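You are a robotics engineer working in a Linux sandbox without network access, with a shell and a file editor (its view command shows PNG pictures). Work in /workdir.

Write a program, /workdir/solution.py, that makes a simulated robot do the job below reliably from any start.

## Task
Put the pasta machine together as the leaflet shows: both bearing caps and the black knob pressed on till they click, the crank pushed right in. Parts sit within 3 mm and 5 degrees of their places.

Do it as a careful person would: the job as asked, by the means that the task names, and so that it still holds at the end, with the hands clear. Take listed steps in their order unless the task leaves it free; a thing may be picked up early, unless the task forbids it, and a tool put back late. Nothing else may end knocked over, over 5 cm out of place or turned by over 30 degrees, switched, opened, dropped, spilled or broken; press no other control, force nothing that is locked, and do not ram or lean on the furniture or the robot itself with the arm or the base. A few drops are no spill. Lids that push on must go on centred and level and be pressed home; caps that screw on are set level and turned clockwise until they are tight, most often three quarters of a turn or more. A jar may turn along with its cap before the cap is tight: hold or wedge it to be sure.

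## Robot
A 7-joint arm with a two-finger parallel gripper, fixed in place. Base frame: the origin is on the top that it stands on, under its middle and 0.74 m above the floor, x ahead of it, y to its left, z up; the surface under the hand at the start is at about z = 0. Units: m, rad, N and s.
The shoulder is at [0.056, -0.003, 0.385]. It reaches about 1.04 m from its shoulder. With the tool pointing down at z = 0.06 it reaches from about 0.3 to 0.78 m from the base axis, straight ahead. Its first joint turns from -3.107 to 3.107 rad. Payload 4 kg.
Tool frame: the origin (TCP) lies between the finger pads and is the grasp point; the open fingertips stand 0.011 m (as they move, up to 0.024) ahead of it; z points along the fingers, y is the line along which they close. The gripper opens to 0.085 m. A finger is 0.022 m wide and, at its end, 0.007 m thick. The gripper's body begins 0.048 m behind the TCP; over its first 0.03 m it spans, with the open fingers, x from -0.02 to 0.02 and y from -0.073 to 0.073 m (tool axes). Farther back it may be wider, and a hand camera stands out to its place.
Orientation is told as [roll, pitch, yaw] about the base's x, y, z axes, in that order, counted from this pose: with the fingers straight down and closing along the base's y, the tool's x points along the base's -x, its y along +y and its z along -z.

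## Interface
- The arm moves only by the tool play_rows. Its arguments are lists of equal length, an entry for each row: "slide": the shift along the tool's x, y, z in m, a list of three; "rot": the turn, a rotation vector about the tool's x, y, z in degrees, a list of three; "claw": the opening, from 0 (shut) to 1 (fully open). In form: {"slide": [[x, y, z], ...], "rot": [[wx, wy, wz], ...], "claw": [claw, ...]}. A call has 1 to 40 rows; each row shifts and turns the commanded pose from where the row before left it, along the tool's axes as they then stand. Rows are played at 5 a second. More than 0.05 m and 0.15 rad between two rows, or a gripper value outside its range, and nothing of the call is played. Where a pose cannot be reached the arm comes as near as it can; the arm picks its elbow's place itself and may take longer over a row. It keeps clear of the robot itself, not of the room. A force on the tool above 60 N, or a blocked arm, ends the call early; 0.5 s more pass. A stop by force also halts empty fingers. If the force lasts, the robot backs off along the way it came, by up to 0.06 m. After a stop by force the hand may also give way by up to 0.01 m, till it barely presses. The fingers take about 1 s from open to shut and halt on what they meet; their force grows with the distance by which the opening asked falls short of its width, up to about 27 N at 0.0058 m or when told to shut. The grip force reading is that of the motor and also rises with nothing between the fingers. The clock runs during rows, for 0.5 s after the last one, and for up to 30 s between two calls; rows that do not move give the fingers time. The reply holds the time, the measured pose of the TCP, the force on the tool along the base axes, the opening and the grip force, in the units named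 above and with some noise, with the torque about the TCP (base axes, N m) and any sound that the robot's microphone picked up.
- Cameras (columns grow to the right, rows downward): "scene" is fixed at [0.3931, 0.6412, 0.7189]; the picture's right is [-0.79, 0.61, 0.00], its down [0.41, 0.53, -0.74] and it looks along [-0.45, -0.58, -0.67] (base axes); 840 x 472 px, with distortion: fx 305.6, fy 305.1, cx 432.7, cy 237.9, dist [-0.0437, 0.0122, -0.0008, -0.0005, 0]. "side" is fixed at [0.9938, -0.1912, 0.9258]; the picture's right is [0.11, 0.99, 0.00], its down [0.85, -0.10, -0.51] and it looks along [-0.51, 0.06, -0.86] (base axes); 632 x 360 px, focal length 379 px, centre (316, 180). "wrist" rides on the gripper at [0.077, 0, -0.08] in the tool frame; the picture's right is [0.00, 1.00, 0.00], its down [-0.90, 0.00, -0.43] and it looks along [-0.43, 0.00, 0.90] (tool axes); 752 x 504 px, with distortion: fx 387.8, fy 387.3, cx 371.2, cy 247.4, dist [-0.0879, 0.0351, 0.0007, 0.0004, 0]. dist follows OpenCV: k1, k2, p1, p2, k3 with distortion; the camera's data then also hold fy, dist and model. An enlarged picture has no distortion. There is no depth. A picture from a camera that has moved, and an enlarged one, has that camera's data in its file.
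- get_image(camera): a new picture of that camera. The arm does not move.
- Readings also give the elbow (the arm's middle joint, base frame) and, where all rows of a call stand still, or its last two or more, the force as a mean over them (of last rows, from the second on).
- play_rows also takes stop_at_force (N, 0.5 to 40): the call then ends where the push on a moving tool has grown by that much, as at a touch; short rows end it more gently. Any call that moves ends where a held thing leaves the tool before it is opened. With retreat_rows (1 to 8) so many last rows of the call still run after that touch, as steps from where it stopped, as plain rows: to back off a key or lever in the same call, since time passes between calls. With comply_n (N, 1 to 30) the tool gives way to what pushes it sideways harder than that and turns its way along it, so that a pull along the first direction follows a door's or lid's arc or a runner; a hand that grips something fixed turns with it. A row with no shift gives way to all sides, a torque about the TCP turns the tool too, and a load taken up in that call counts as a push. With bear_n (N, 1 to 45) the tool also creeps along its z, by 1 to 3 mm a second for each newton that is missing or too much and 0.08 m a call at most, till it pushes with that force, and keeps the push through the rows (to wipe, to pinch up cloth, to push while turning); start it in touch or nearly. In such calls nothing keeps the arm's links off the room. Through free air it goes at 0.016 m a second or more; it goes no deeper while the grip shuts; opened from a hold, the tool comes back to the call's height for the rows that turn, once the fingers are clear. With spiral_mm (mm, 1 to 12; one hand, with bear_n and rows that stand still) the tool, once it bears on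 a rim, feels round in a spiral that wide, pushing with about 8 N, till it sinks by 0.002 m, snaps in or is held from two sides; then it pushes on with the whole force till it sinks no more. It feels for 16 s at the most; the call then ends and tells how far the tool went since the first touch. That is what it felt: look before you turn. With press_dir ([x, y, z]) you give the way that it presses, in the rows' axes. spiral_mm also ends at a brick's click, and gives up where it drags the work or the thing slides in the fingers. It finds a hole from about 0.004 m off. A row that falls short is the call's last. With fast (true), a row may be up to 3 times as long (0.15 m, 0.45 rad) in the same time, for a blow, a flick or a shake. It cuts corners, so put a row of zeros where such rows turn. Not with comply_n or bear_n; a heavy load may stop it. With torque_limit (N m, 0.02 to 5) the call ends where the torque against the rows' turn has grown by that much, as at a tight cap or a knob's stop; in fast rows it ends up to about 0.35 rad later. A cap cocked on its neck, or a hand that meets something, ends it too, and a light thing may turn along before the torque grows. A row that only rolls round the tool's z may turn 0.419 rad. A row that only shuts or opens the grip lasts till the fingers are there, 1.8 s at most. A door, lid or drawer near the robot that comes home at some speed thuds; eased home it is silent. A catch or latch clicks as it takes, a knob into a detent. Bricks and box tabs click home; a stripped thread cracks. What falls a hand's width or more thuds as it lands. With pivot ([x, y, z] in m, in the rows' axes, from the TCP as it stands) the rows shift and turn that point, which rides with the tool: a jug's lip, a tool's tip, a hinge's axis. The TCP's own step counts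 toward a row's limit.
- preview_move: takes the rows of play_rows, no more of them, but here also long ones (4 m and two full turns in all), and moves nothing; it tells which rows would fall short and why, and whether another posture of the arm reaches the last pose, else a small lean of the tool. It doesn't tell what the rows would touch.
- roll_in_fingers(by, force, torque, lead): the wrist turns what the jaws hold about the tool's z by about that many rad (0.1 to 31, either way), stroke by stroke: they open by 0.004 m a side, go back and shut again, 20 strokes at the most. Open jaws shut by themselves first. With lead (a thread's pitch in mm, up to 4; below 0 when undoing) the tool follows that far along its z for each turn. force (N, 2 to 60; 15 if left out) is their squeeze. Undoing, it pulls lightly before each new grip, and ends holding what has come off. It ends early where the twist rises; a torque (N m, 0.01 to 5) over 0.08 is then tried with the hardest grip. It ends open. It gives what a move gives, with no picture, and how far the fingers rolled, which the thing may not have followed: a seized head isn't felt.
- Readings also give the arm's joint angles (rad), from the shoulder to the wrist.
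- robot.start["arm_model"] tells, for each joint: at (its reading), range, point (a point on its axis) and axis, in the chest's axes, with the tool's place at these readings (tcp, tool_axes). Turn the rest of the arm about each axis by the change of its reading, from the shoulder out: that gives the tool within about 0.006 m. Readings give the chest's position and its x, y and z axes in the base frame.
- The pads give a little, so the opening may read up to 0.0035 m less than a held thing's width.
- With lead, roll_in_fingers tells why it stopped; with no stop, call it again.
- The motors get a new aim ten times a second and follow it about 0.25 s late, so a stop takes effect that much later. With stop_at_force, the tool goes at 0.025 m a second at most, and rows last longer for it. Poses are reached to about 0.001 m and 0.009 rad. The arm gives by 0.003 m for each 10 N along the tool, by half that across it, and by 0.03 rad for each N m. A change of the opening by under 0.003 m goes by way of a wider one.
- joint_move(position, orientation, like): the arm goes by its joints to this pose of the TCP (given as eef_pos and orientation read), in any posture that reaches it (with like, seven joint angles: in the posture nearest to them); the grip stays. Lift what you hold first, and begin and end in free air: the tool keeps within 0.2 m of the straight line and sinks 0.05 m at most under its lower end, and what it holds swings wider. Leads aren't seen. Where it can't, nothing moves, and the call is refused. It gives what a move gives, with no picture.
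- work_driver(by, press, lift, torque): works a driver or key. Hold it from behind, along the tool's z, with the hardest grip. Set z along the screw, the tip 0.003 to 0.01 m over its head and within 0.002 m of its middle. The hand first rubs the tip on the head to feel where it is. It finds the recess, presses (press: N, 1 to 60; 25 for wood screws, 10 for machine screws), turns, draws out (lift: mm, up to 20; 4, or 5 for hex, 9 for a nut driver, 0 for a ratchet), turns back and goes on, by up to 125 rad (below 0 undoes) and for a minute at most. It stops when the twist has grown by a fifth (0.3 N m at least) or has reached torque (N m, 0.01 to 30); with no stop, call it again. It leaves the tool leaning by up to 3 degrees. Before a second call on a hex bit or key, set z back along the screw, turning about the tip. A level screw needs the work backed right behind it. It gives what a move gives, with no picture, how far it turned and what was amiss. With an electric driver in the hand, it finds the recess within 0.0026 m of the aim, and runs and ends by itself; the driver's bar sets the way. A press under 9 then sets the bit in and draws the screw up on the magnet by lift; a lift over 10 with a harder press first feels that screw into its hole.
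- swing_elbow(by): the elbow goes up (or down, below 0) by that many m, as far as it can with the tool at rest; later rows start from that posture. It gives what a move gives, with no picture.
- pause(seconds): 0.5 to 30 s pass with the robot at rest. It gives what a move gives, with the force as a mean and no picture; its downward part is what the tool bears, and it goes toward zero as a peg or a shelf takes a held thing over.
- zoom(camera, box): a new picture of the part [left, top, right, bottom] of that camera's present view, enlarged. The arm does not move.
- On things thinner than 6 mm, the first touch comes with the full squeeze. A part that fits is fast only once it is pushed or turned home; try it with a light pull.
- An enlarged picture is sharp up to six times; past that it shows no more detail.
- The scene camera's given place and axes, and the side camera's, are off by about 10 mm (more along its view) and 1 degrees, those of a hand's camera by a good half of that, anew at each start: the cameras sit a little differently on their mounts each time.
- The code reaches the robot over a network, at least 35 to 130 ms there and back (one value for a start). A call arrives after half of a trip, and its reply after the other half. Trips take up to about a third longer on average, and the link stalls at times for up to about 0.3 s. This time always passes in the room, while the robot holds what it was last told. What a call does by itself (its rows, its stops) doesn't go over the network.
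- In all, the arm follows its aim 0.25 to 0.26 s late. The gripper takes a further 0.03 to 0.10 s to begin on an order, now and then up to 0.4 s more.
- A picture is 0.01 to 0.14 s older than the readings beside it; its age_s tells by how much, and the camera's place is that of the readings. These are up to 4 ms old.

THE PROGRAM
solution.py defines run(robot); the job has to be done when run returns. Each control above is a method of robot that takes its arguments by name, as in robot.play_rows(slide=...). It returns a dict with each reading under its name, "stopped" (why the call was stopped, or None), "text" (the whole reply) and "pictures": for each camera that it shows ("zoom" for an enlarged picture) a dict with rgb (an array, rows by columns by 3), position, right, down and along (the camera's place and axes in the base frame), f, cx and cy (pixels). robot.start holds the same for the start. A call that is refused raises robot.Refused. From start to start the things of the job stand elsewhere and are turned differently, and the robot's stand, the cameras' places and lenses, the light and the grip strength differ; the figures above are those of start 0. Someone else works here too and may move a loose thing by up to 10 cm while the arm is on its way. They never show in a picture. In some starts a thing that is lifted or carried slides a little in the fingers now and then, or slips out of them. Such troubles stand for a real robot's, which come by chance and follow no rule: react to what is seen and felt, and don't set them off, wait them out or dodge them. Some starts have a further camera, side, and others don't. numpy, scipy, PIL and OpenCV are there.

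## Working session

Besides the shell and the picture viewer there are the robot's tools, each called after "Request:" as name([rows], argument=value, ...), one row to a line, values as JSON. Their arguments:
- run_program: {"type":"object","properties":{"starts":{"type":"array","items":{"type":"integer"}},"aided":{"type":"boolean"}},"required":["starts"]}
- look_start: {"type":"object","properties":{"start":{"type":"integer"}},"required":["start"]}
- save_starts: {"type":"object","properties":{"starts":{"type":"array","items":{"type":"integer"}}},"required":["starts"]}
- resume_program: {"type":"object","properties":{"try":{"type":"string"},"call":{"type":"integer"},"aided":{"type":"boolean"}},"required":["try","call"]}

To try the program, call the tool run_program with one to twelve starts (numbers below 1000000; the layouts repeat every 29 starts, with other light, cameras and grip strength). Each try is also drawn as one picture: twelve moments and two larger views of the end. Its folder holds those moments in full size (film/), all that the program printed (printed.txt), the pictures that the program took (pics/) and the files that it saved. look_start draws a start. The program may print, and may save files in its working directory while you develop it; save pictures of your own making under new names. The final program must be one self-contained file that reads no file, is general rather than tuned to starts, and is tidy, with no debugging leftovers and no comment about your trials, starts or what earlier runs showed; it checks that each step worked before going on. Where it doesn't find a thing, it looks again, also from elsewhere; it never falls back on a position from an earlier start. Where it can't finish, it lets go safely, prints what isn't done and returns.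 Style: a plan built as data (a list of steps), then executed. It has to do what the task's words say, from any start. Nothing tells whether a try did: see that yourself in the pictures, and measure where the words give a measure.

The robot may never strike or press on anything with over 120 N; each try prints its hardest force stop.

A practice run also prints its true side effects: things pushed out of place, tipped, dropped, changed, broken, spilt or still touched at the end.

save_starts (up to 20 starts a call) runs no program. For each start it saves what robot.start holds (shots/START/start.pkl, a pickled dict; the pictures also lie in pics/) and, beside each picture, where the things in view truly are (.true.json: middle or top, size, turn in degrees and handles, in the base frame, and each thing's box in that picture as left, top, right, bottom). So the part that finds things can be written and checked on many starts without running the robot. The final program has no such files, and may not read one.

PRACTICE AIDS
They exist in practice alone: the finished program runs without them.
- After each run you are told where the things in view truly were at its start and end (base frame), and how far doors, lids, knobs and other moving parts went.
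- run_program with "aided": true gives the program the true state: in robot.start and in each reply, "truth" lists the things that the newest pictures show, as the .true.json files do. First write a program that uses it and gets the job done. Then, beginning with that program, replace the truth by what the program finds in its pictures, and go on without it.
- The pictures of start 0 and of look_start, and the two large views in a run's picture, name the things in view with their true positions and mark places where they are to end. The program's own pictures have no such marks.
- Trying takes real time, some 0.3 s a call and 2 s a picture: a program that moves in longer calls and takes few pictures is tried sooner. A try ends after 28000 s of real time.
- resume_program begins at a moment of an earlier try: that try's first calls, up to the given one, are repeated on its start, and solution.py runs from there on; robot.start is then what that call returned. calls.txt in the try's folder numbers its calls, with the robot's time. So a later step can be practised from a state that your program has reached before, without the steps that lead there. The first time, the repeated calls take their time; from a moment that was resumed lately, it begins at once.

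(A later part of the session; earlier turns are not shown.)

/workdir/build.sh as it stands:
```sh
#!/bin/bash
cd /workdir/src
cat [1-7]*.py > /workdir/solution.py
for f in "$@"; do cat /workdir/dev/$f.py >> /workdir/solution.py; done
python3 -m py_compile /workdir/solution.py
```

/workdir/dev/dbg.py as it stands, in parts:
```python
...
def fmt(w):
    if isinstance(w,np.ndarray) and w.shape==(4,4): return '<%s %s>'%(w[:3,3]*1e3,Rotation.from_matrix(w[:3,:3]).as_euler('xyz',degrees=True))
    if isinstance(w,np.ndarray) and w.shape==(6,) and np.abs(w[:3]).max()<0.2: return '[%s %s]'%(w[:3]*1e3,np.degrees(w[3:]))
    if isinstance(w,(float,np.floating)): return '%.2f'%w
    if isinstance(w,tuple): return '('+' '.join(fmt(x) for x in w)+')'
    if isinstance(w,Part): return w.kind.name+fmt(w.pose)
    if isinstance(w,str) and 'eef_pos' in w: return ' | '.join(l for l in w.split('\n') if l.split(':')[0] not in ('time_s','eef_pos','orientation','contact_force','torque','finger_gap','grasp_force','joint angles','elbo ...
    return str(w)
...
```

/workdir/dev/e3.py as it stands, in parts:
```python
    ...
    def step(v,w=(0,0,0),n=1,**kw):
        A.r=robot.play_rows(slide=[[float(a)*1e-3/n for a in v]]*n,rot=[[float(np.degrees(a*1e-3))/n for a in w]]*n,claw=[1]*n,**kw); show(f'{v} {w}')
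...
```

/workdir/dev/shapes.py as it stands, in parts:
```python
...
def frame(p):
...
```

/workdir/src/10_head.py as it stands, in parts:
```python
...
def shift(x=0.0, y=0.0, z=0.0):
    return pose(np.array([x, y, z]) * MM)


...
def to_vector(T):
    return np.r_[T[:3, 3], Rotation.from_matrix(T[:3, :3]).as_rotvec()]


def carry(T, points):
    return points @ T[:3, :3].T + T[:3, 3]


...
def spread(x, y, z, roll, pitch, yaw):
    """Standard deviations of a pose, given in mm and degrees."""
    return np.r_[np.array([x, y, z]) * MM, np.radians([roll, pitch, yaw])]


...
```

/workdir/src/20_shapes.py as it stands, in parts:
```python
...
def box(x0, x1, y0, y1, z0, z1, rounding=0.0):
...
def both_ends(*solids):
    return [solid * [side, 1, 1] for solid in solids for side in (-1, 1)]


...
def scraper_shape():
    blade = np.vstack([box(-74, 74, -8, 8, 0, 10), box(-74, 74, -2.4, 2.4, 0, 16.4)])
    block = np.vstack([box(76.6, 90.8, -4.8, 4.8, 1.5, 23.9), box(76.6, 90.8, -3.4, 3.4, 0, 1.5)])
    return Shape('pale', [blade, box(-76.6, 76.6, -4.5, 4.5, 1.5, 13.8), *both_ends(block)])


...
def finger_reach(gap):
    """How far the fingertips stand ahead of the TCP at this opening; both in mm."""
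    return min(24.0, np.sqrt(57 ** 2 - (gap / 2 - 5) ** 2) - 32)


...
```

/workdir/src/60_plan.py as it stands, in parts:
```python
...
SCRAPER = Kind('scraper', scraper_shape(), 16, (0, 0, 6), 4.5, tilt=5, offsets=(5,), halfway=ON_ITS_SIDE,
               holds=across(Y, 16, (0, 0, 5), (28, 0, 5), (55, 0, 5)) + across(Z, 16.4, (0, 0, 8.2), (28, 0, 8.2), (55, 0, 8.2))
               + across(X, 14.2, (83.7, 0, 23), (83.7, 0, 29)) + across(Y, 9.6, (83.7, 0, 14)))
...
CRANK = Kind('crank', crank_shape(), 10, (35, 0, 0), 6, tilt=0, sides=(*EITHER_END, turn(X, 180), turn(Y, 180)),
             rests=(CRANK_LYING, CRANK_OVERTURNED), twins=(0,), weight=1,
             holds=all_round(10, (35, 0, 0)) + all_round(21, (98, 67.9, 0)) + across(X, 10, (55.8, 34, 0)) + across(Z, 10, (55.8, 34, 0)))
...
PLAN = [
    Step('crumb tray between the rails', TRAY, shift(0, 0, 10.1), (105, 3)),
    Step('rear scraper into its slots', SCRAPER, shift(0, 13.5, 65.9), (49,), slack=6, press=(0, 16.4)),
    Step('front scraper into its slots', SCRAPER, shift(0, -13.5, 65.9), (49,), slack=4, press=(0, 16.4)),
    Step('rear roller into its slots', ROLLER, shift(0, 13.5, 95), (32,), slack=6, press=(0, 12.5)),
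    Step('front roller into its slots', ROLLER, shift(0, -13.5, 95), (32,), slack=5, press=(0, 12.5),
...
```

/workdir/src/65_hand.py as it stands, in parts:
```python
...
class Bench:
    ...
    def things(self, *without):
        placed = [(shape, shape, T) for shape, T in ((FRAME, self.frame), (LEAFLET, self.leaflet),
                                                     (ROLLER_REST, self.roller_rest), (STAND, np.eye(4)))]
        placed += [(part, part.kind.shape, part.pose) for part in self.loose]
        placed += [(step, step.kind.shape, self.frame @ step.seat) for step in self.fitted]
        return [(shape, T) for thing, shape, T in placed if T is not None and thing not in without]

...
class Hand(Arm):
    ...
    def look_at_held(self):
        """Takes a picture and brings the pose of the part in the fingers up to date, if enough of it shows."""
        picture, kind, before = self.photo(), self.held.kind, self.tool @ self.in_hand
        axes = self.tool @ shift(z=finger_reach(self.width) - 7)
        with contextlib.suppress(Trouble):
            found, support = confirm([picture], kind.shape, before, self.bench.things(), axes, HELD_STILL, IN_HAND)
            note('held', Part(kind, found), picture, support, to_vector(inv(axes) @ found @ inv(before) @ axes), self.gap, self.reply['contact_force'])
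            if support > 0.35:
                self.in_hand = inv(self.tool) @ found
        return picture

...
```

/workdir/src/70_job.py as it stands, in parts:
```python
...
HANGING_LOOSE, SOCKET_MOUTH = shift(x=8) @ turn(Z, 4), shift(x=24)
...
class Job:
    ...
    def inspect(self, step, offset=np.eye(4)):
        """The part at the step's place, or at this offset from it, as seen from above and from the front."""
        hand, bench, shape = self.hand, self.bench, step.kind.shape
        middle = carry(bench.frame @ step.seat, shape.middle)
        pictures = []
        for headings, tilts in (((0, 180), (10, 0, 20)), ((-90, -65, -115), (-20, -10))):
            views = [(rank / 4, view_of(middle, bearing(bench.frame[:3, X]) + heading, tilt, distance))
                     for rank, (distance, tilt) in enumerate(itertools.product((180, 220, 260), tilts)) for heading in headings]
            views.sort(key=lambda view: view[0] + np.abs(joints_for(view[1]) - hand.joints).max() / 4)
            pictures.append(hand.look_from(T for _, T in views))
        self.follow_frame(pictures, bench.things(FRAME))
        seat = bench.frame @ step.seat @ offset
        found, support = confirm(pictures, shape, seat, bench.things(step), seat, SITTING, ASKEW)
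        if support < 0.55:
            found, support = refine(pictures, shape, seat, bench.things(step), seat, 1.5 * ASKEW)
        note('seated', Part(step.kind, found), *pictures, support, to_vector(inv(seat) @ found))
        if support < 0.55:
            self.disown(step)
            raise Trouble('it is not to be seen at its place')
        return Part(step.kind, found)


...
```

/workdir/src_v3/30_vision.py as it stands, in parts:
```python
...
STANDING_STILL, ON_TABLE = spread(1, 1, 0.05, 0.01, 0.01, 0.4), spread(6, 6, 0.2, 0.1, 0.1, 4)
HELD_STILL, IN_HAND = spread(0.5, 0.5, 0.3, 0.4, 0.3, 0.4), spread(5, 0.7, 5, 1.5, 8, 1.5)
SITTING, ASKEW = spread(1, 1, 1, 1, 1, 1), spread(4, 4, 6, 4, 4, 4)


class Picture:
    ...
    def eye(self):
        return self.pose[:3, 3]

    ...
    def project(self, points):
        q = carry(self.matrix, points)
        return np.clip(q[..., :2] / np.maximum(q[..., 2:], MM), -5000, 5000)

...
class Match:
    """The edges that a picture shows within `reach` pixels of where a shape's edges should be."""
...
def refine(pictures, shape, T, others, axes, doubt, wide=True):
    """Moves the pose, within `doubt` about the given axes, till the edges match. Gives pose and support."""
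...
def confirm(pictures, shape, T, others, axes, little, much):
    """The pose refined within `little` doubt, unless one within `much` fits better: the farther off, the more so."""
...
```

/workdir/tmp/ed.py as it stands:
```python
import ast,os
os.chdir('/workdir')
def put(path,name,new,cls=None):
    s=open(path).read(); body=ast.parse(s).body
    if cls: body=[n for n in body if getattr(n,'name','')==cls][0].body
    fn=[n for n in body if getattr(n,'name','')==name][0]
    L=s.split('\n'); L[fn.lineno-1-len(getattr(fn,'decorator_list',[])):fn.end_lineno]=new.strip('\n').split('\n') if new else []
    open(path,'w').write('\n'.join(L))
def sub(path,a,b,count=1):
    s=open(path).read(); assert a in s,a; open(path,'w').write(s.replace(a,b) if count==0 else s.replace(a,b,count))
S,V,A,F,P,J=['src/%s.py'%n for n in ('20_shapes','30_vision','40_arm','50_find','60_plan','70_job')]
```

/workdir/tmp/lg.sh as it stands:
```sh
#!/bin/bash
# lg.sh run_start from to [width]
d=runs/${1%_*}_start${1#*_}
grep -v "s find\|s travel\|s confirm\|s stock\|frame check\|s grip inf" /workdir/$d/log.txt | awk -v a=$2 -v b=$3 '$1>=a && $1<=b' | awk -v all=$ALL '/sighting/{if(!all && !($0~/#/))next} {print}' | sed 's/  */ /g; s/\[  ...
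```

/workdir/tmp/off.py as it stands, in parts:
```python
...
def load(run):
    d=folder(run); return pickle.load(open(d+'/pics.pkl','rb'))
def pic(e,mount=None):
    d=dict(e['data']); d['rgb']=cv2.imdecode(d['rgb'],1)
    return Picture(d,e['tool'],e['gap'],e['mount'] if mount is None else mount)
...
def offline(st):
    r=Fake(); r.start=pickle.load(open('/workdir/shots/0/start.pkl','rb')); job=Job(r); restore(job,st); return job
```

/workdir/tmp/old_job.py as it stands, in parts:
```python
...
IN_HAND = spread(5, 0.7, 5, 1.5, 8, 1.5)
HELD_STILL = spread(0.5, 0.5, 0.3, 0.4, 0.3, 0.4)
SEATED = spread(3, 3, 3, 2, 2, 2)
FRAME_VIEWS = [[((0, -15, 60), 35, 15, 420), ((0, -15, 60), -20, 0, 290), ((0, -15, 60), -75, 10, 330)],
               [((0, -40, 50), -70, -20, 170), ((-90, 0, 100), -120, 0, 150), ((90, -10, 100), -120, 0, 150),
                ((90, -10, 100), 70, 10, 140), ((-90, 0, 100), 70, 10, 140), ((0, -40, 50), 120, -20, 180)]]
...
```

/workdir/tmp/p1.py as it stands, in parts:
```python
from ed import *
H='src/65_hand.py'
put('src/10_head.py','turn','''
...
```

View /workdir/tmp/a.png

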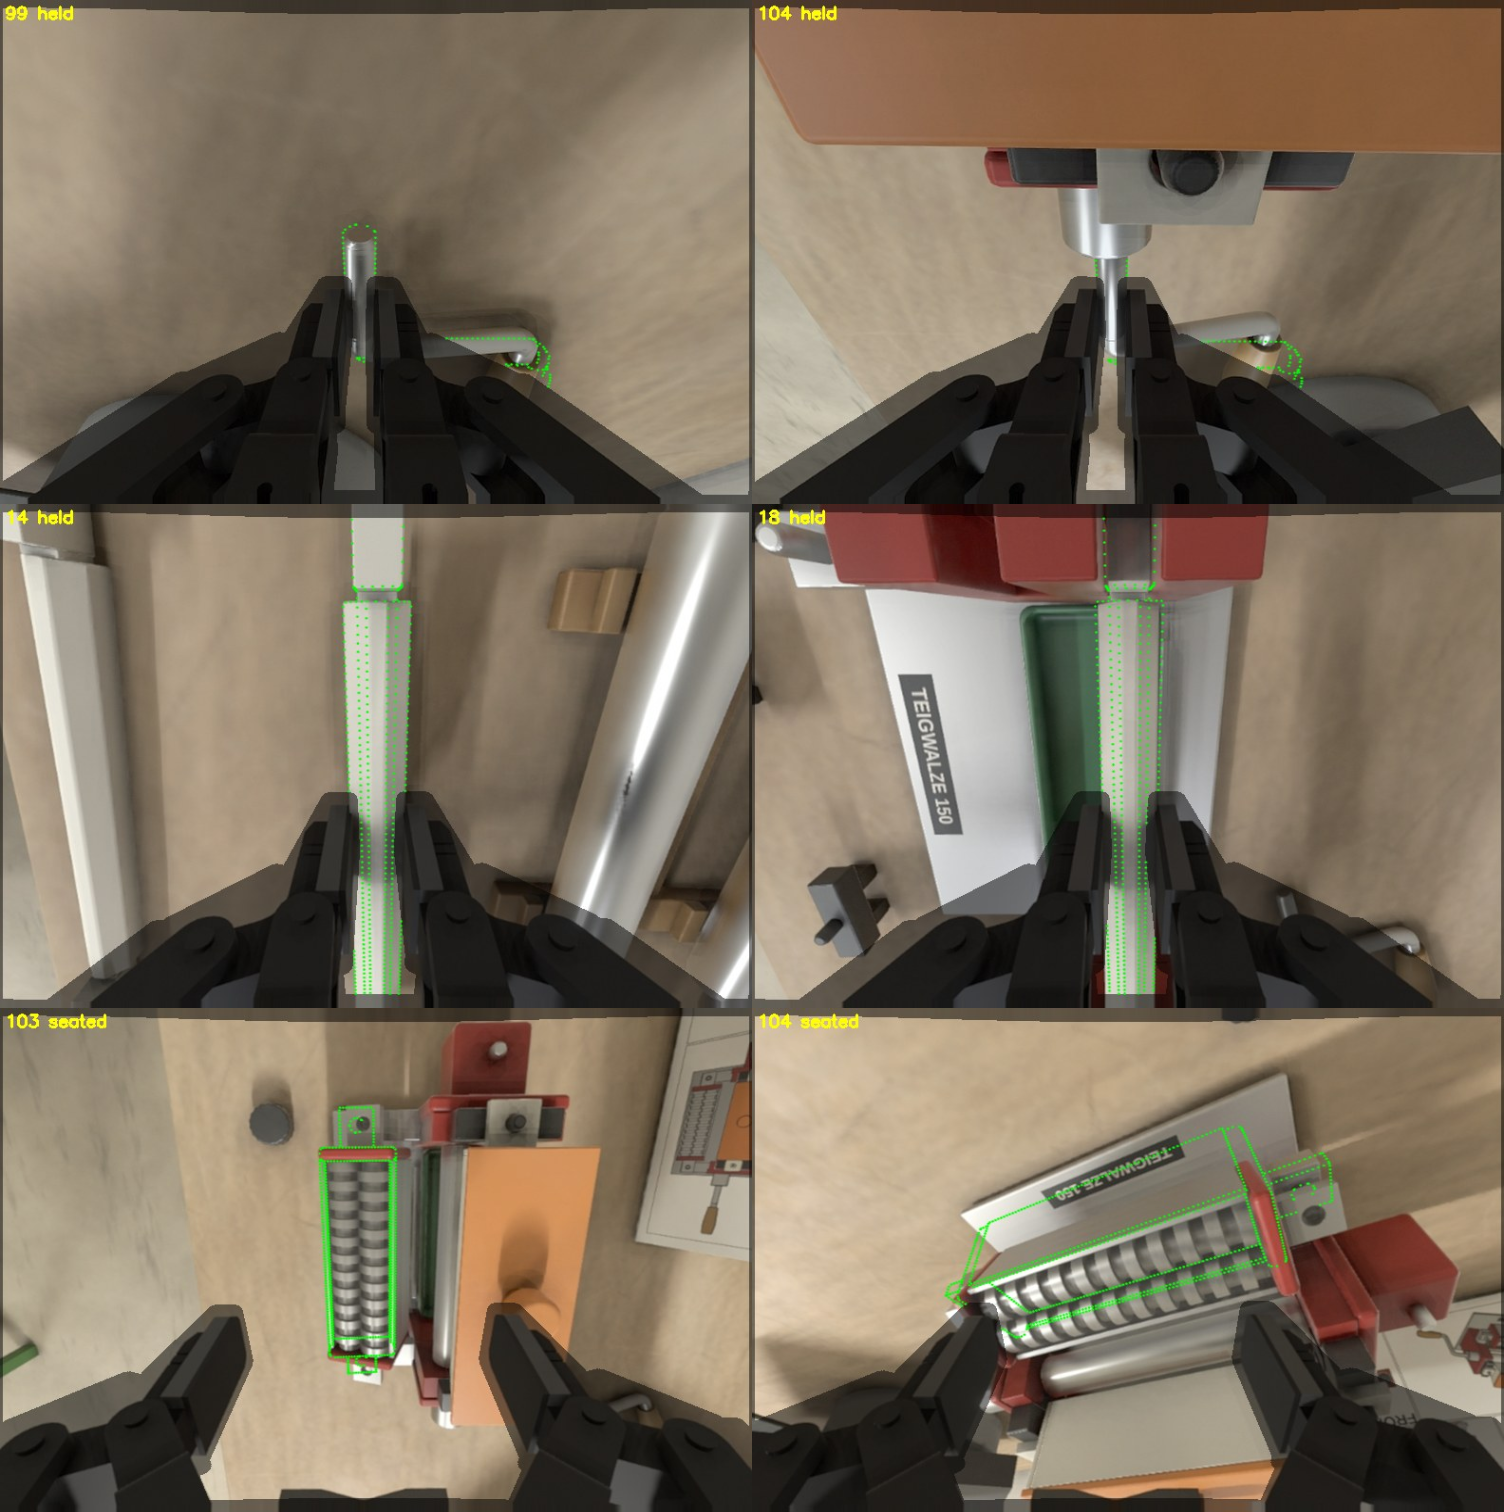

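```bash
cd /workdir/tmp; cat > q.py <<'E'
from off import *
for run,a,b in (('033_225',470,500),('033_228',94,122)):
    for e in load(run):
        if a<=e['call']<=b and e['state']['held']:
            job=offline(e['state']); h=job.hand; p=pic(e); kind=h.held.kind; T=e['tool']@h.in_hand; axes=e['tool']@shift(z=finger_reach(h.width)-7)
            out=[]
            for d in (HELD_STILL,IN_HAND,spread(5,.7,5,12,8,1.5),spread(8,.7,8,1,15,1)):
                f,s=refine([p],kind.shape,T,job.bench.things(),axes,d,wide=d is not HELD_STILL)
                out.append('%.2f %s'%(s,np.round(to_vector(inv(axes)@f@inv(T)@axes)*[1e3,1e3,1e3,57.3,57.3,57.3])[[0,2,3,4]]))
            print(e['call'],*out,sep=' | ')
E
python3 q.py; cd ..; cat > tmp/es.py <<'E'
import re,glob,collections,numpy as np
D=collections.defaultdict(list)
for f in sorted(glob.glob('runs/03[2-9]*/log.txt')):
    prev=[];name=None
    for l in open(f):
        m=re.match(r'\s*(\d+) \d+s held ([a-z ]+)<.*\[(-?[\d.]+), (-?[\d.]+), (-?[\d.]+)\]',l)
        if m: prev.append(np.array([m[3],m[4],m[5]],float)); name=m[2]
        m=re.match(r'\s*(\d+) \d+s entered ([\d.]+) \[\[(.*?)\]',l)
        if m and 'TOUCH' not in l: D[name,m[2]].append(round(float((prev[-1]-prev[-2])@([-.707,.707,0] if name=='crank' else [0,0,1])),1))
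for k,v in D.items(): print(k,sorted(v)[:2],sorted(v)[-8:],len(v))
E
python3 tmp/es.py
```

```text
471 | 0.46 [1. 0. 0. 0.] | 0.73 [-0.  3.  2.  7.] | 0.69 [-3. -2.  6.  5.] | 0.66 [-3.  3.  0. 13.]
476 | 0.40 [-0. -0. -0. -0.] | 0.48 [-1. -1.  1.  1.] | 0.92 [-1.  1.  9.  5.] | 0.54 [-1.  7.  0. 11.]
478 | 0.40 [-0. -0. -0. -0.] | 0.60 [0. 8. 2. 8.] | 0.91 [ 2. -0. 10.  3.] | 0.60 [-2. 16. -0.  4.]
485 | 0.31 [-0. -0.  0.  0.] | 0.53 [ 0.  6.  2. 12.] | 0.87 [ 2. -0. 11.  3.] | 0.53 [-2. 15.  0.  7.]
487 | 0.37 [-0. -0.  0.  0.] | 0.43 [-3.  1.  1.  5.] | 0.91 [ 2. -0. 11.  4.] | 0.51 [-2.  9.  1. 12.]
492 | 0.37 [0. 0. 0. 0.] | 0.40 [-3.  3.  1. 10.] | 0.86 [ 2. -1. 12.  4.] | 0.48 [-4. 12. -0. -6.]
494 | 0.31 [ 0. -0.  0.  0.] | 0.55 [ 0.  4.  1. 16.] | 0.90 [ 2. -1. 12.  4.] | 0.56 [-2. 10.  1. 12.]
95 | 0.53 [-0. -0. -0.  0.] | 0.53 [-0. -0. -0.  0.] | 0.59 [  1. -18.  24.   1.] | 0.54 [-0. -0. -0.  1.]
100 | 0.54 [-0. -0.  0.  0.] | 0.55 [-0. -0.  0.  0.] | 0.69 [  1.  -9. -30.   1.] | 0.55 [-0. -0.  0.  0.]
102 | 0.53 [-0. -0.  0.  0.] | 0.54 [-0. -0.  0. -0.] | 0.60 [  1. -19. -20.  -3.] | 0.39 [-0.  5. -1.  5.]
109 | 0.56 [ 0.  0.  0. -0.] | 0.55 [ 0. -0.  0. -1.] | 0.69 [  1. -10. -30.   1.] | 0.55 [ 0. -0.  0. -1.]
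112 | 0.44 [ 0.  0. -0. -0.] | 0.57 [  0.  -1.   1. -10.] | 0.72 [  1. -13.  29.  -7.] | 0.57 [  0.  -1.   1. -10.]
114 | 0.42 [-0.  0. -0. -0.] | 0.57 [  0.  -1.   1. -10.] | 0.73 [  0. -13.  31.  -5.] | 0.57 [  0.  -1.   1. -10.]
116 | 0.46 [-0. -0. -0. -0.] | 0.57 [ 0. -1.  1. -9.] | 0.73 [  0. -14.  28.  -7.] | 0.56 [ 0. -2.  1. -9.]
121 | 0.41 [ 0.  0.  0. -0.] | 0.59 [ 0. -1.  1. -8.] | 0.61 [  1. -11.  27.  -8.] | 0.58 [ 0. -1.  1. -8.]
('crumb tray', '105') [-1.7, -1.0] [0.3, 0.4, 0.6, 0.9, 1.0, 1.3, 1.4, 1.6] 20
('scraper', '49') [-1.0, -0.8] [0.9, 1.4, 2.7, 3.2, 3.5, 4.3, 4.8, 4.9] 45
('steel roller', '32') [-1.6, -1.3] [0.6, 0.8, 0.9, 1.0, 1.2, 1.5, 1.5, 2.7] 40
('bearing cap', '13.50') [-1.1, -0.7] [0.9, 0.9, 0.9, 1.1, 1.1, 1.2, 1.3, 1.4] 42
('hopper', '12') [-0.7, -0.6] [0.1, 0.3, 0.5, 0.7, 1.0, 1.1, 1.1, 1.3] 20
('hopper lid', '7') [-1.5, -1.4] [0.3, 0.4, 0.5, 0.5, 0.7, 0.9, 1.1, 3.2] 22
('noodle attachment', '6') [-0.7, -0.6] [0.6, 0.6, 0.7, 0.8, 1.0, 1.2, 1.4, 2.4] 21
('crank', '18') [-1.4, -0.9] [4.5, 4.7, 4.9, 5.0, 5.0, 6.2, 6.3, 6.3] 32
('gap knob', '12') [-1.8, -0.9] [0.5, 0.7, 0.9, 1.0, 1.2, 1.3, 1.3, 1.5] 21
('crumb tray', '3') [1.8, 2.3] [3.9, 4.0, 4.2, 4.5, 4.8, 4.8, 5.2, 5.7] 17
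```

```bash
cd /workdir/tmp; cat > q.py <<'E'
from off import *
ims=[]
for run in ('033_228','033_221','033_224','032_213'):
    es=[e for e in load(run) if e['state']['held'] and e['state']['held'][0]=='scraper']
    e=es[2]; job=offline(e['state']); h=job.hand; p=pic(e); T=e['tool']@h.in_hand
    T=refine([p],SCRAPER.shape,T,job.bench.things(),T,HELD_STILL,wide=False)[0]
    raw=(255*(p.rgb[:,:,::-1]/255.)**1.3).astype(np.uint8); c=int(p.project(carry(T,np.array([0,0,.016])))[0])
    big=cv2.resize(raw[20:300,c-45:c+45],None,fx=3,fy=3,interpolation=cv2.INTER_CUBIC); ov=big.copy()
    m=Match(p,SCRAPER.shape,T,job.bench.things(),4)
    for q,hit in zip(p.project(m.points),m.hit): cv2.circle(ov,tuple(((q+.5-[c-45,20])*3).astype(int)),2,(0,255,0) if hit else (0,0,255),-1)
    ims+=[big,ov] if len(ims)<4 else [ov]
cv2.imwrite('a.png',np.hstack(ims))
E
python3 q.py
```

```text
(no output)
```

View /workdir/tmp/a.png

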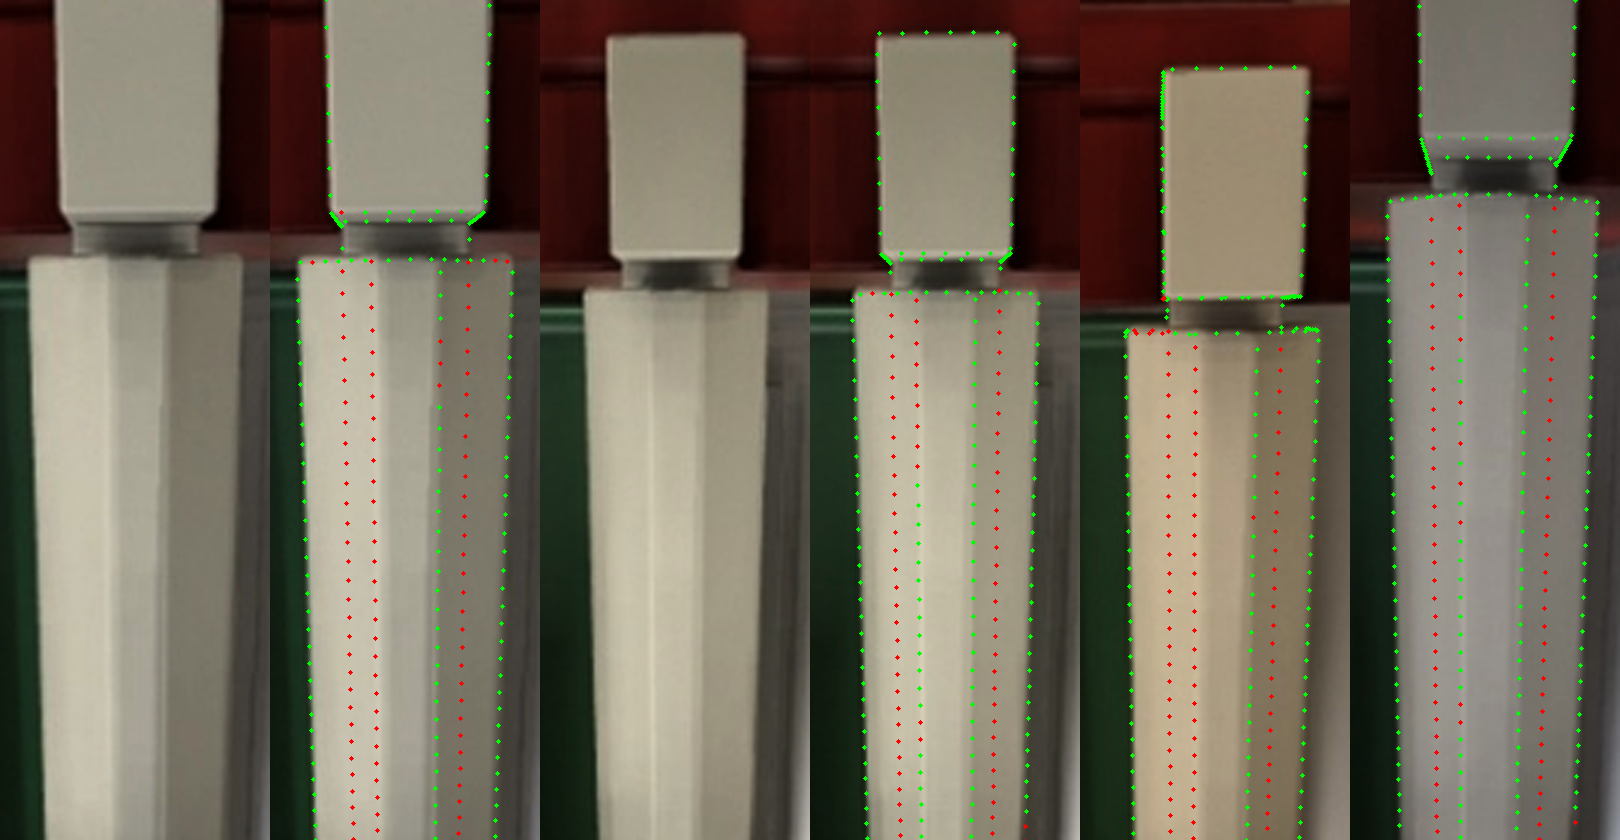

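```bash
cd /workdir; cat > tmp/e.py <<'E'
from ed import *
U='src/55_hunt.py'; H='src/65_hand.py'
sub(S,"[blade, box(-76.6, 76.6, -4.5, 4.5, 1.5, 13.8), *both_ends(block)]","[blade, *both_ends(box(74, 76.6, -4.5, 4.5, 1.5, 13.8), block)]")
E
PYTHONPATH=tmp python3 tmp/e.py; cat > tmp/ss.py <<'E'
import re,glob,collections,sys,numpy as np
D=collections.defaultdict(list)
for f in sorted(glob.glob('runs/0*/log.txt')):
    if int(f[5:8])<int(sys.argv[1]): continue
    for l in open(f):
        m=re.match(r'\s*(\d+) \d+s (held|seated|look) ([a-z ]+)<.*?> (?:#\d+ )+([\d.]+)',l)
        if m: D[m[3],m[2]].append(float(m[4]))
for n in sorted({k[0] for k in D}): print('%18s'%n,*['%s %s'%(w,np.round(np.percentile(D[n,w],[0,10,50]),2)) for w in ('look','held','seated')])
E
python3 tmp/ss.py 32; cd tmp; python3 - <<'E'
from off import *
for run,a,b in (('033_228',94,122),):
    for e in load(run):
        if a<=e['call']<=b and e['state']['held']:
            job=offline(e['state']); h=job.hand; p=pic(e); kind=h.held.kind; T=e['tool']@h.in_hand; axes=e['tool']@shift(z=finger_reach(h.width)-7)
            f,s=confirm([p],kind.shape,T,job.bench.things(),axes,HELD_STILL,IN_HAND); print(e['call'],'%.2f'%s,fmt(to_vector(inv(axes)@f@inv(T)@axes)))
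E
tail -8 log.txt | cut -c1-200
```

```text
       bearing cap look [0.74 0.81 0.89] held [0.88 0.93 0.98] seated [0.8  0.84 0.91]
             crank look [0.49 0.55 0.69] held [0.22 0.32 0.72] seated [0.55 0.69 0.85]
        crumb tray look [0.   0.62 0.78] held [0.76 0.82 0.89] seated [0.66 0.71 0.74]
          gap knob look [0.81 0.87 0.9 ] held [0.88 0.93 0.98] seated [0.8  0.85 0.88]
            hopper look [0.84 0.89 0.94] held [0.86 0.91 0.96] seated [0.89 0.89 0.92]
        hopper lid look [0.05 0.87 0.92] held [0.83 0.92 0.95] seated [0.9  0.93 0.94]
 noodle attachment look [0.7  0.74 0.81] held [0.74 0.8  0.84] seated [0.54 0.82 0.87]
           scraper look [0.22 0.58 0.62] held [0.4  0.5  0.55] seated [0.7  0.72 0.74]
      steel roller look [0.52 0.83 0.93] held [0.52 0.81 0.96] seated [0.78 0.85 0.92]
95 0.87 [[-0.1  -0.14 -0.07] [-0.14  0.09 -0.2 ]]
100 0.89 [[-0.12  0.09 -0.08] [0.15 0.05 0.03]]
102 0.88 [[-0.1  0.1 -0.1] [ 0.12  0.01 -0.06]]
109 0.91 [[ 0.14 -0.12  0.05] [ 0.13 -0.23  0.04]]
112 0.92 [[ 0.42 -0.03 -1.09] [  0.62 -10.14   0.04]]
114 0.93 [[ 0.31 -0.35 -0.92] [  0.49 -10.18   0.38]]
116 0.93 [[ 0.26 -0.31 -1.51] [ 0.84 -9.1   0.64]]
121 0.88 [[ 0.33 -0.28 -0.69] [ 0.69 -7.61  0.42]]
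   0 0s confirm 0.87 [[-0.1  -0.14 -0.07] [-0.14  0.09 -0.2 ]] 0.88 [[-0.14 -0.13 -0.04] [-0.26  0.44 -0.21]]
   0 0s confirm 0.89 [[-0.12  0.09 -0.08] [0.15 0.05 0.03]] 0.90 [[-0.07  0.08 -0.17] [0.32 0.26 0.03]]
   0 0s confirm 0.88 [[-0.1  0.1 -0.1] [ 0.12  0.01 -0.06]] 0.88 [[-0.08  0.09 -0.47] [ 0.22 -0.06 -0.06]]
   0 0s confirm 0.91 [[ 0.14 -0.12  0.05] [ 0.13 -0.23  0.04]] 0.90 [[ 0.08 -0.14 -0.26] [ 0.29 -1.09  0.07]]
   0 0s confirm 0.69 [[0.14 0.32 0.03] [-0.36 -0.11 -0.57]] 0.92 [[ 0.42 -0.03 -1.09] [  0.62 -10.14   0.04]]
   0 0s confirm 0.67 [[-0.08 -0.03  0.07] [-0.27 -0.11 -0.25]] 0.93 [[ 0.31 -0.35 -0.92] [  0.49 -10.18   0.38]]
   0 0s confirm 0.72 [[-0.04  0.12 -0.02] [-0.33 -0.01  0.12]] 0.93 [[ 0.26 -0.31 -1.51] [ 0.84 -9.1   0.64]]
   0 0s confirm 0.60 [[ 0.06 -0.1   0.18] [ 0.21 -0.18 -0.24]] 0.88 [[ 0.33 -0.28 -0.69] [ 0.69 -7.61  0.42]]
```

```bash
cd /workdir; cat > tmp/e.py <<'E'
from ed import *
U='src/55_hunt.py'; H='src/65_hand.py'
sub(V,'''HELD_STILL, IN_HAND = spread(0.5, 0.5, 0.3, 0.4, 0.3, 0.4), spread(5, 0.7, 5, 1.5, 8, 1.5)
SITTING, ASKEW = spread(1, 1, 1, 1, 1, 1), spread(4, 4, 6, 4, 4, 4)
''','''HELD_STILL = spread(0.5, 0.5, 0.3, 0.4, 0.3, 0.4)
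SLIDING, ROLLING = spread(5, 0.7, 5, 1.5, 8, 1.5), spread(4, 0.7, 4, 9, 6, 2.5)
SITTING, ASKEW, DANGLING = spread(1, 1, 1, 1, 1, 1), spread(4, 4, 6, 4, 4, 4), spread(6, 2, 2, 12, 2, 3)
''')
sub(H,'''            found, support = confirm([picture], kind.shape, before, self.bench.things(), axes, HELD_STILL, IN_HAND)
''','''            found, support = confirm([picture], kind.shape, before, self.bench.things(), axes,
                                     HELD_STILL, ROLLING if kind is CRANK else SLIDING)
''')
sub(J,'''        found, support = confirm(pictures, shape, seat, bench.things(step), seat, SITTING, ASKEW)
        if support < 0.55:
            found, support = refine(pictures, shape, seat, bench.things(step), seat, 1.5 * ASKEW)
''','''        doubt = DANGLING if step.kind is CRANK else ASKEW
        found, support = confirm(pictures, shape, seat, bench.things(step), seat, SITTING, doubt)
        if support < 0.55:
            found, support = refine(pictures, shape, seat, bench.things(step), seat, 1.5 * doubt)
''')
E
PYTHONPATH=tmp python3 tmp/e.py; cd tmp; cat > q.py <<'E'
from off import *
import re
for d in sorted(glob.glob('/workdir/runs/03[23]*')):
    run=d.split('/')[-1].replace('start',''); es=load(run); calls=[int(l.split()[0]) for l in open(d+'/log.txt') if 'seated crank' in l]
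    out=[]
    hs=[e for e in es if e['state']['held'] and e['state']['held'][0]=='crank'][:5]
    ih=hs[0]['state']['in_hand']
    for e in hs:
        job=offline(e['state']); p=pic(e); T=e['tool']@ih; axes=e['tool']@shift(z=finger_reach(10)-7)
        f,s=confirm([p],CRANK.shape,T,job.bench.things(),axes,HELD_STILL,ROLLING); ih=inv(e['tool'])@f
        out.append('%.2f'%s)
    v=to_vector(inv(hs[0]['state']['in_hand'])@ih); out.append(str(np.round(np.r_[v[:3]*1e3,np.degrees(v[3:])],0)))
    for k,c in enumerate(calls[:2]):
        two=[e for e in es if e['call']<=c][-2:]; job=offline(two[0]['state']); b=job.bench; step=PLAN[10]; ps=[pic(e) for e in two]
        seat=b.frame@step.seat@(HANGING_LOOSE if k==0 else np.eye(4))
        f,s=confirm(ps,CRANK.shape,seat,b.things(step),seat,SITTING,DANGLING); v=to_vector(inv(b.frame@step.seat)@f)
        out.append('| %.2f %s'%(s,np.round(np.r_[v[:3]*1e3,np.degrees(v[3:])],1)))
    print(run[4:],*out,flush=True)
E
python3 q.py | sed 's/  */ /g'
```

```text
211 0.57 0.77 0.77 0.70 0.76 [ 0. 0. -0. 1. 1. -0.] | 0.85 [ 7.7 -0.9 -0.2 6.6 -0.7 3.9] | 0.80 [ 1.5 -1.5 -0.5 0. -0.1 2.8]
212 0.58 0.88 0.84 0.88 0.78 [ 0. 1. 0. 1. 2. -0.] | 0.84 [ 8.9 0.4 1.5 6.3 -1. 3.7] | 0.88 [ 1.1 -0.8 -0.1 0.9 -0.2 2.8]
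213 0.72 0.75 0.77 0.73 0.79 [-0. -0. -0. 0. 0. -1.] | 0.87 [ 9. -0.6 -0.1 7.2 -0.8 4.1] | 0.83 [ 0.8 -0.3 -0.1 -0.6 -0.3 2.7]
214 0.62 0.62 0.62 0.65 0.63 [-0. 1. -0. 0. -0. -0.] | 0.76 [ 8.6 -0.6 0.4 10.6 -0.4 4.1] | 0.83 [ 0.5 -1.1 -0. 0.1 0.2 2.8]
215 0.69 0.75 0.84 0.77 0.73 [ 1. 0. -1. 2. 2. -0.] | 0.46 [ 8.1 -0.8 0.3 -0.9 -0.8 3.9] | 0.77 [ 0.6 -0.7 -0. 0.8 -0.1 2.5]
216 0.57 0.79 0.81 0.80 0.79 [ 0. -0. 0. 1. 1. -0.] | 0.38 [ 7.7 -1. 0.4 -0.9 -0. 3.8] | 0.84 [ 0.3 -0.9 -0.4 0.8 -0.3 2.4]
217 0.64 0.71 0.69 0.74 0.76 [ 0. -0. -1. 2. 2. -1.] | 0.86 [10.6 -0.2 0. 7.5 -0.9 4.8] | 0.75 [ 0.4 -0.7 -0.1 0.1 0. 2.5]
218 0.64 0.76 0.76 0.73 0.74 [ 3. -0. -1. 2. 1. 0.] | 0.80 [ 8.2 1.1 -0.2 10. -0.3 3.8] | 0.79 [ 0.6 -0.6 -0.2 0.7 0. 2.3]
219 0.69 0.85 0.75 0.77 0.71 [ 1. -0. -0. 1. 1. -0.] | 0.68 [ 8.8 -0.9 0.1 7.6 -0.5 3.9] | 0.74 [ 0.5 0. 0.6 -0.4 0.5 2.1]
220 0.76 0.71 0.11 0.13 0.22 [ 1. -3. 0. 0. 1. 3.] | 0.80 [ 9.5 -0.9 -0.3 7.4 -0.9 4.4] | 0.71 [ 0.5 -0.5 0. 0.3 -0. 2.3]
221 0.80 0.86 0.88 0.86 0.87 [ 1. 0. 1. -6. 4. 0.] | 0.85 [ 6.7 -1. -0.1 6.2 -0.6 3.7] | 0.82 [ 1. -0.5 0.2 0.1 -0.2 2.6]
222 0.43 0.83 0.85 0.77 0.72 [ 1. -0. 1. 2. 3. -0.] | 0.47 [ 8.2 -0.9 0.2 -1.1 -0.6 4. ] | 0.83 [ 0.7 -0.7 0. -0.8 0.4 2.8]
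223 0.60 0.70 0.73 0.65 0.60 [-1. 0. -1. 1. -1. -1.] | 0.54 [ 8.4 -0.3 0.1 -0.1 -0.4 3.8] | 0.84 [ 0.8 -0.6 -0.3 0.3 -0.5 2.8]
224 0.58 0.83 0.82 0.81 0.80 [ 1. 0. -1. 2. 1. -0.] | 0.49 [ 8.6 -0.4 0.8 -0.5 -0.9 3.9] | 0.83 [ 1. -0.6 0.6 0.7 0.3 2.9]
225 0.80 0.90 0.93 0.85 0.91 [ -0. 0. 1. -10. 4. 0.] | 0.86 [ 8. -0.8 0.1 14.2 -0.6 3.7] | 0.88 [ 0.7 -0.9 0.2 1.4 -0.2 2.6]
226 0.75 0.80 0.94 0.86 0.90 [ 2. -1. 1. 1. 4. -0.] | 0.78 [ 9.4 0.2 2. 7.2 -0.1 4. ] | 0.85 [ 0.6 -0.5 0.3 0.4 -0.3 2.5]
227 0.77 0.80 0.80 0.74 0.71 [ 1. 0. -1. 1. 0. -1.] | 0.85 [ 9.6 -0.7 -0.2 7.3 -0.9 4.4] | 0.87 [ 1. -0.7 0.2 -0.8 0.4 2.6]
228 0.80 0.85 0.83 0.79 0.74 [-0. 1. -0. 0. -0. -1.] | 0.78 [ 9.6 -0.8 -0.3 7.2 -0.8 4.3] | 0.82 [ 0.3 -0.4 0.3 0.1 0.1 2.6]
229 0.72 0.85 0.81 0.79 0.80 [-1. -0. -1. 1. 0. -1.] | 0.80 [ 7. 0.2 1.7 2.6 -0.3 3.5] | 0.81 [ 0.7 0.5 2.3 -1.4 0.4 2.5]
230 0.56 0.79 0.73 0.73 0.67 [-1. 0. -0. 0. -0. -0.] | 0.80 [ 9.3 -0.6 0.3 8. -0.9 4.5] | 0.79 [ 0.5 -0.7 0. 0.5 0.1 2.4]
```

```bash
cd /workdir; tmp/lg.sh 033_220 655 700 170 | grep "crank\|entered\|down"; cd tmp; cat > q.py <<'E'
from off import *
for d in sorted(glob.glob('/workdir/runs/03[23]*')):
    run=d.split('/')[-1].replace('start',''); es=load(run); calls=[int(l.split()[0]) for l in open(d+'/log.txt') if 'seated crank' in l]
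    out=[]; c=calls[0]
    two=[e for e in es if e['call']<=c][-2:]; job=offline(two[0]['state']); b=job.bench; step=PLAN[10]; ps=[pic(e) for e in two]
    seat=b.frame@step.seat@HANGING_LOOSE
    for doubt in (ASKEW,DANGLING,spread(4,1,1,8,1,2)):
      for k in (1,1.5):
        f,s=refine(ps,CRANK.shape,seat,b.things(step),seat@shift(x=16),k*doubt); v=to_vector(inv(b.frame@step.seat)@f)
        out.append('%.2f %.0f'%(s,np.degrees(v[3])))
    print(run[4:],*out,sep=' | ',flush=True)
E
python3 q.py | sed 's/  */ /g'
```

```text
 655 1212s held crank<[316.89 -275.5 25.69] [-2.33 -4.27 -75.03]> #122 0.72 [[0.26 0.05 0.11] [-0.41 0.05 -0.05]] 9.90 [-0.1, -0.7, -1.3]
 663 1234s look crank<[317.25 -275.46 5.26] [-2.4 -4.79 -75.98]> #123 0.76 [[-0.96 -0.29 -0.05] [0.01 0.01 -0.71]]
 669 1240s look crank<[317.09 -275.28 5.3] [-2.41 -4.78 -76.07]> #124 0.76 [[-0.24 0.1 0.04] [0. 0. -0.09]]
 676 1247s held crank<[316.81 -274.73 15.44] [-2.38 -4.37 -76.82]> #125 0.83 [[0.38 0.01 -0.12] [-0.08 0.33 0.74]] 10.00 [0.1, 0.3, -0.6]
 681 1266s held crank<[345.81 -72.8 95.61] [-0.05 0.2 135.13]> #126 0.80 [[-0.19 -0.08 0.05] [0.05 0.03 0.17]] 10.00 [-0.5, 0.0, -1.1]
 683 1267s held crank<[353.48 -79.81 95.71] [-0.02 0.2 135.1]> #127 0.80 [[-0.01 0.01 0.01] [-0.03 -0. 0.03]] 10.00 [-0.4, -0.9, -1.2]
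 688 1272s held crank<[358.73 -84.97 95.29] [0.04 -0.14 135.14]> #128 0.72 [[-0.02 0.07 0.01] [0.05 -0. -0.03]] 10.00 [1.3, -1.2, 0.0]
 688 1272s entered 18 [[14.1 0.03 0.02] [0.05 -0.13 0.1]] 
 691 1275s held crank<[370.04 -96.12 89.69] [0.6 -4.66 134.94]> #129 0.83 [[-0.72 0.24 3.16] [-0.4 -4.47 0.03]] 10.00 [-1.3, -0.4, 0.5]
 691 1275s down [[-1.79 -0.07 -5.58] [0.6 -4.66 -0.07]] [-0.24 0.6 0.01 2.34 -0.01 0.21 -0.52]
 700 1286s seated crank<[365.38 -93.73 94.93] [-84.05 3.85 136.39]> #130 #131 0.76 [[1.22 0.25 1.53] [5.86 -1.36 -0.07]]
211 | 0.85 7 | 0.85 7 | 0.85 7 | 0.86 7 | 0.85 7 | 0.79 5
212 | 0.84 8 | 0.84 8 | 0.84 6 | 0.85 6 | 0.84 6 | 0.85 6
213 | 0.87 7 | 0.87 7 | 0.87 7 | 0.87 7 | 0.87 7 | 0.86 7
214 | 0.68 10 | 0.71 6 | 0.75 11 | 0.69 10 | 0.74 11 | 0.75 11
215 | 0.74 5 | 0.74 10 | 0.74 9 | 0.74 10 | 0.74 9 | 0.64 9
216 | 0.59 6 | 0.66 11 | 0.63 10 | 0.63 10 | 0.65 10 | 0.62 10
217 | 0.86 7 | 0.85 7 | 0.86 8 | 0.86 8 | 0.86 8 | 0.86 8
218 | 0.80 10 | 0.79 11 | 0.80 10 | 0.81 10 | 0.78 10 | 0.80 10
219 | 0.69 7 | 0.64 3 | 0.67 8 | 0.68 8 | 0.69 8 | 0.67 8
220 | 0.75 6 | 0.77 6 | 0.80 7 | 0.75 6 | 0.76 6 | 0.76 6
221 | 0.86 6 | 0.85 6 | 0.85 6 | 0.85 6 | 0.84 6 | 0.85 6
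222 | 0.65 6 | 0.63 10 | 0.67 11 | 0.74 11 | 0.75 11 | 0.75 11
223 | 0.74 5 | 0.73 10 | 0.72 7 | 0.74 5 | 0.71 10 | 0.70 7
224 | 0.71 7 | 0.72 10 | 0.71 7 | 0.70 10 | 0.67 9 | 0.67 9
225 | 0.54 2 | 0.86 14 | 0.86 14 | 0.86 14 | 0.86 14 | 0.86 14
226 | 0.79 8 | 0.81 8 | 0.77 7 | 0.76 7 | 0.77 7 | 0.76 7
227 | 0.86 7 | 0.74 6 | 0.87 7 | 0.86 7 | 0.85 7 | 0.84 7
228 | 0.77 7 | 0.77 7 | 0.77 7 | 0.78 7 | 0.77 7 | 0.78 7
229 | 0.82 4 | 0.83 4 | 0.79 3 | 0.79 3 | 0.79 3 | 0.78 3
230 | 0.75 7 | 0.76 7 | 0.81 8 | 0.75 7 | 0.80 8 | 0.80 8
```

```bash
cd /workdir; cat > tmp/e.py <<'E'
from ed import *
U='src/55_hunt.py'; H='src/65_hand.py'
sub(V,"spread(6, 2, 2, 12, 2, 3)","spread(5, 1, 1, 9, 1.5, 2.5)")
sub(J,'''        seat = bench.frame @ step.seat @ offset
        doubt = DANGLING if step.kind is CRANK else ASKEW
        found, support = confirm(pictures, shape, seat, bench.things(step), seat, SITTING, doubt)
        if support < 0.55:
            found, support = refine(pictures, shape, seat, bench.things(step), seat, 1.5 * doubt)
''','''        seat, others = bench.frame @ step.seat, bench.things(step)
        axes, doubt = (seat @ SOCKET_MOUTH, DANGLING) if step.kind is CRANK else (seat, ASKEW)
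        found, support = confirm(pictures, shape, seat @ offset, others, axes, SITTING, doubt)
        if support < 0.55:
            found, support = refine(pictures, shape, seat @ offset, others, axes, 1.5 * doubt)
''')
E
PYTHONPATH=tmp python3 tmp/e.py; ./build.sh dbg; rm -rf runs/00* runs/01*
```

```text
(no output)
```

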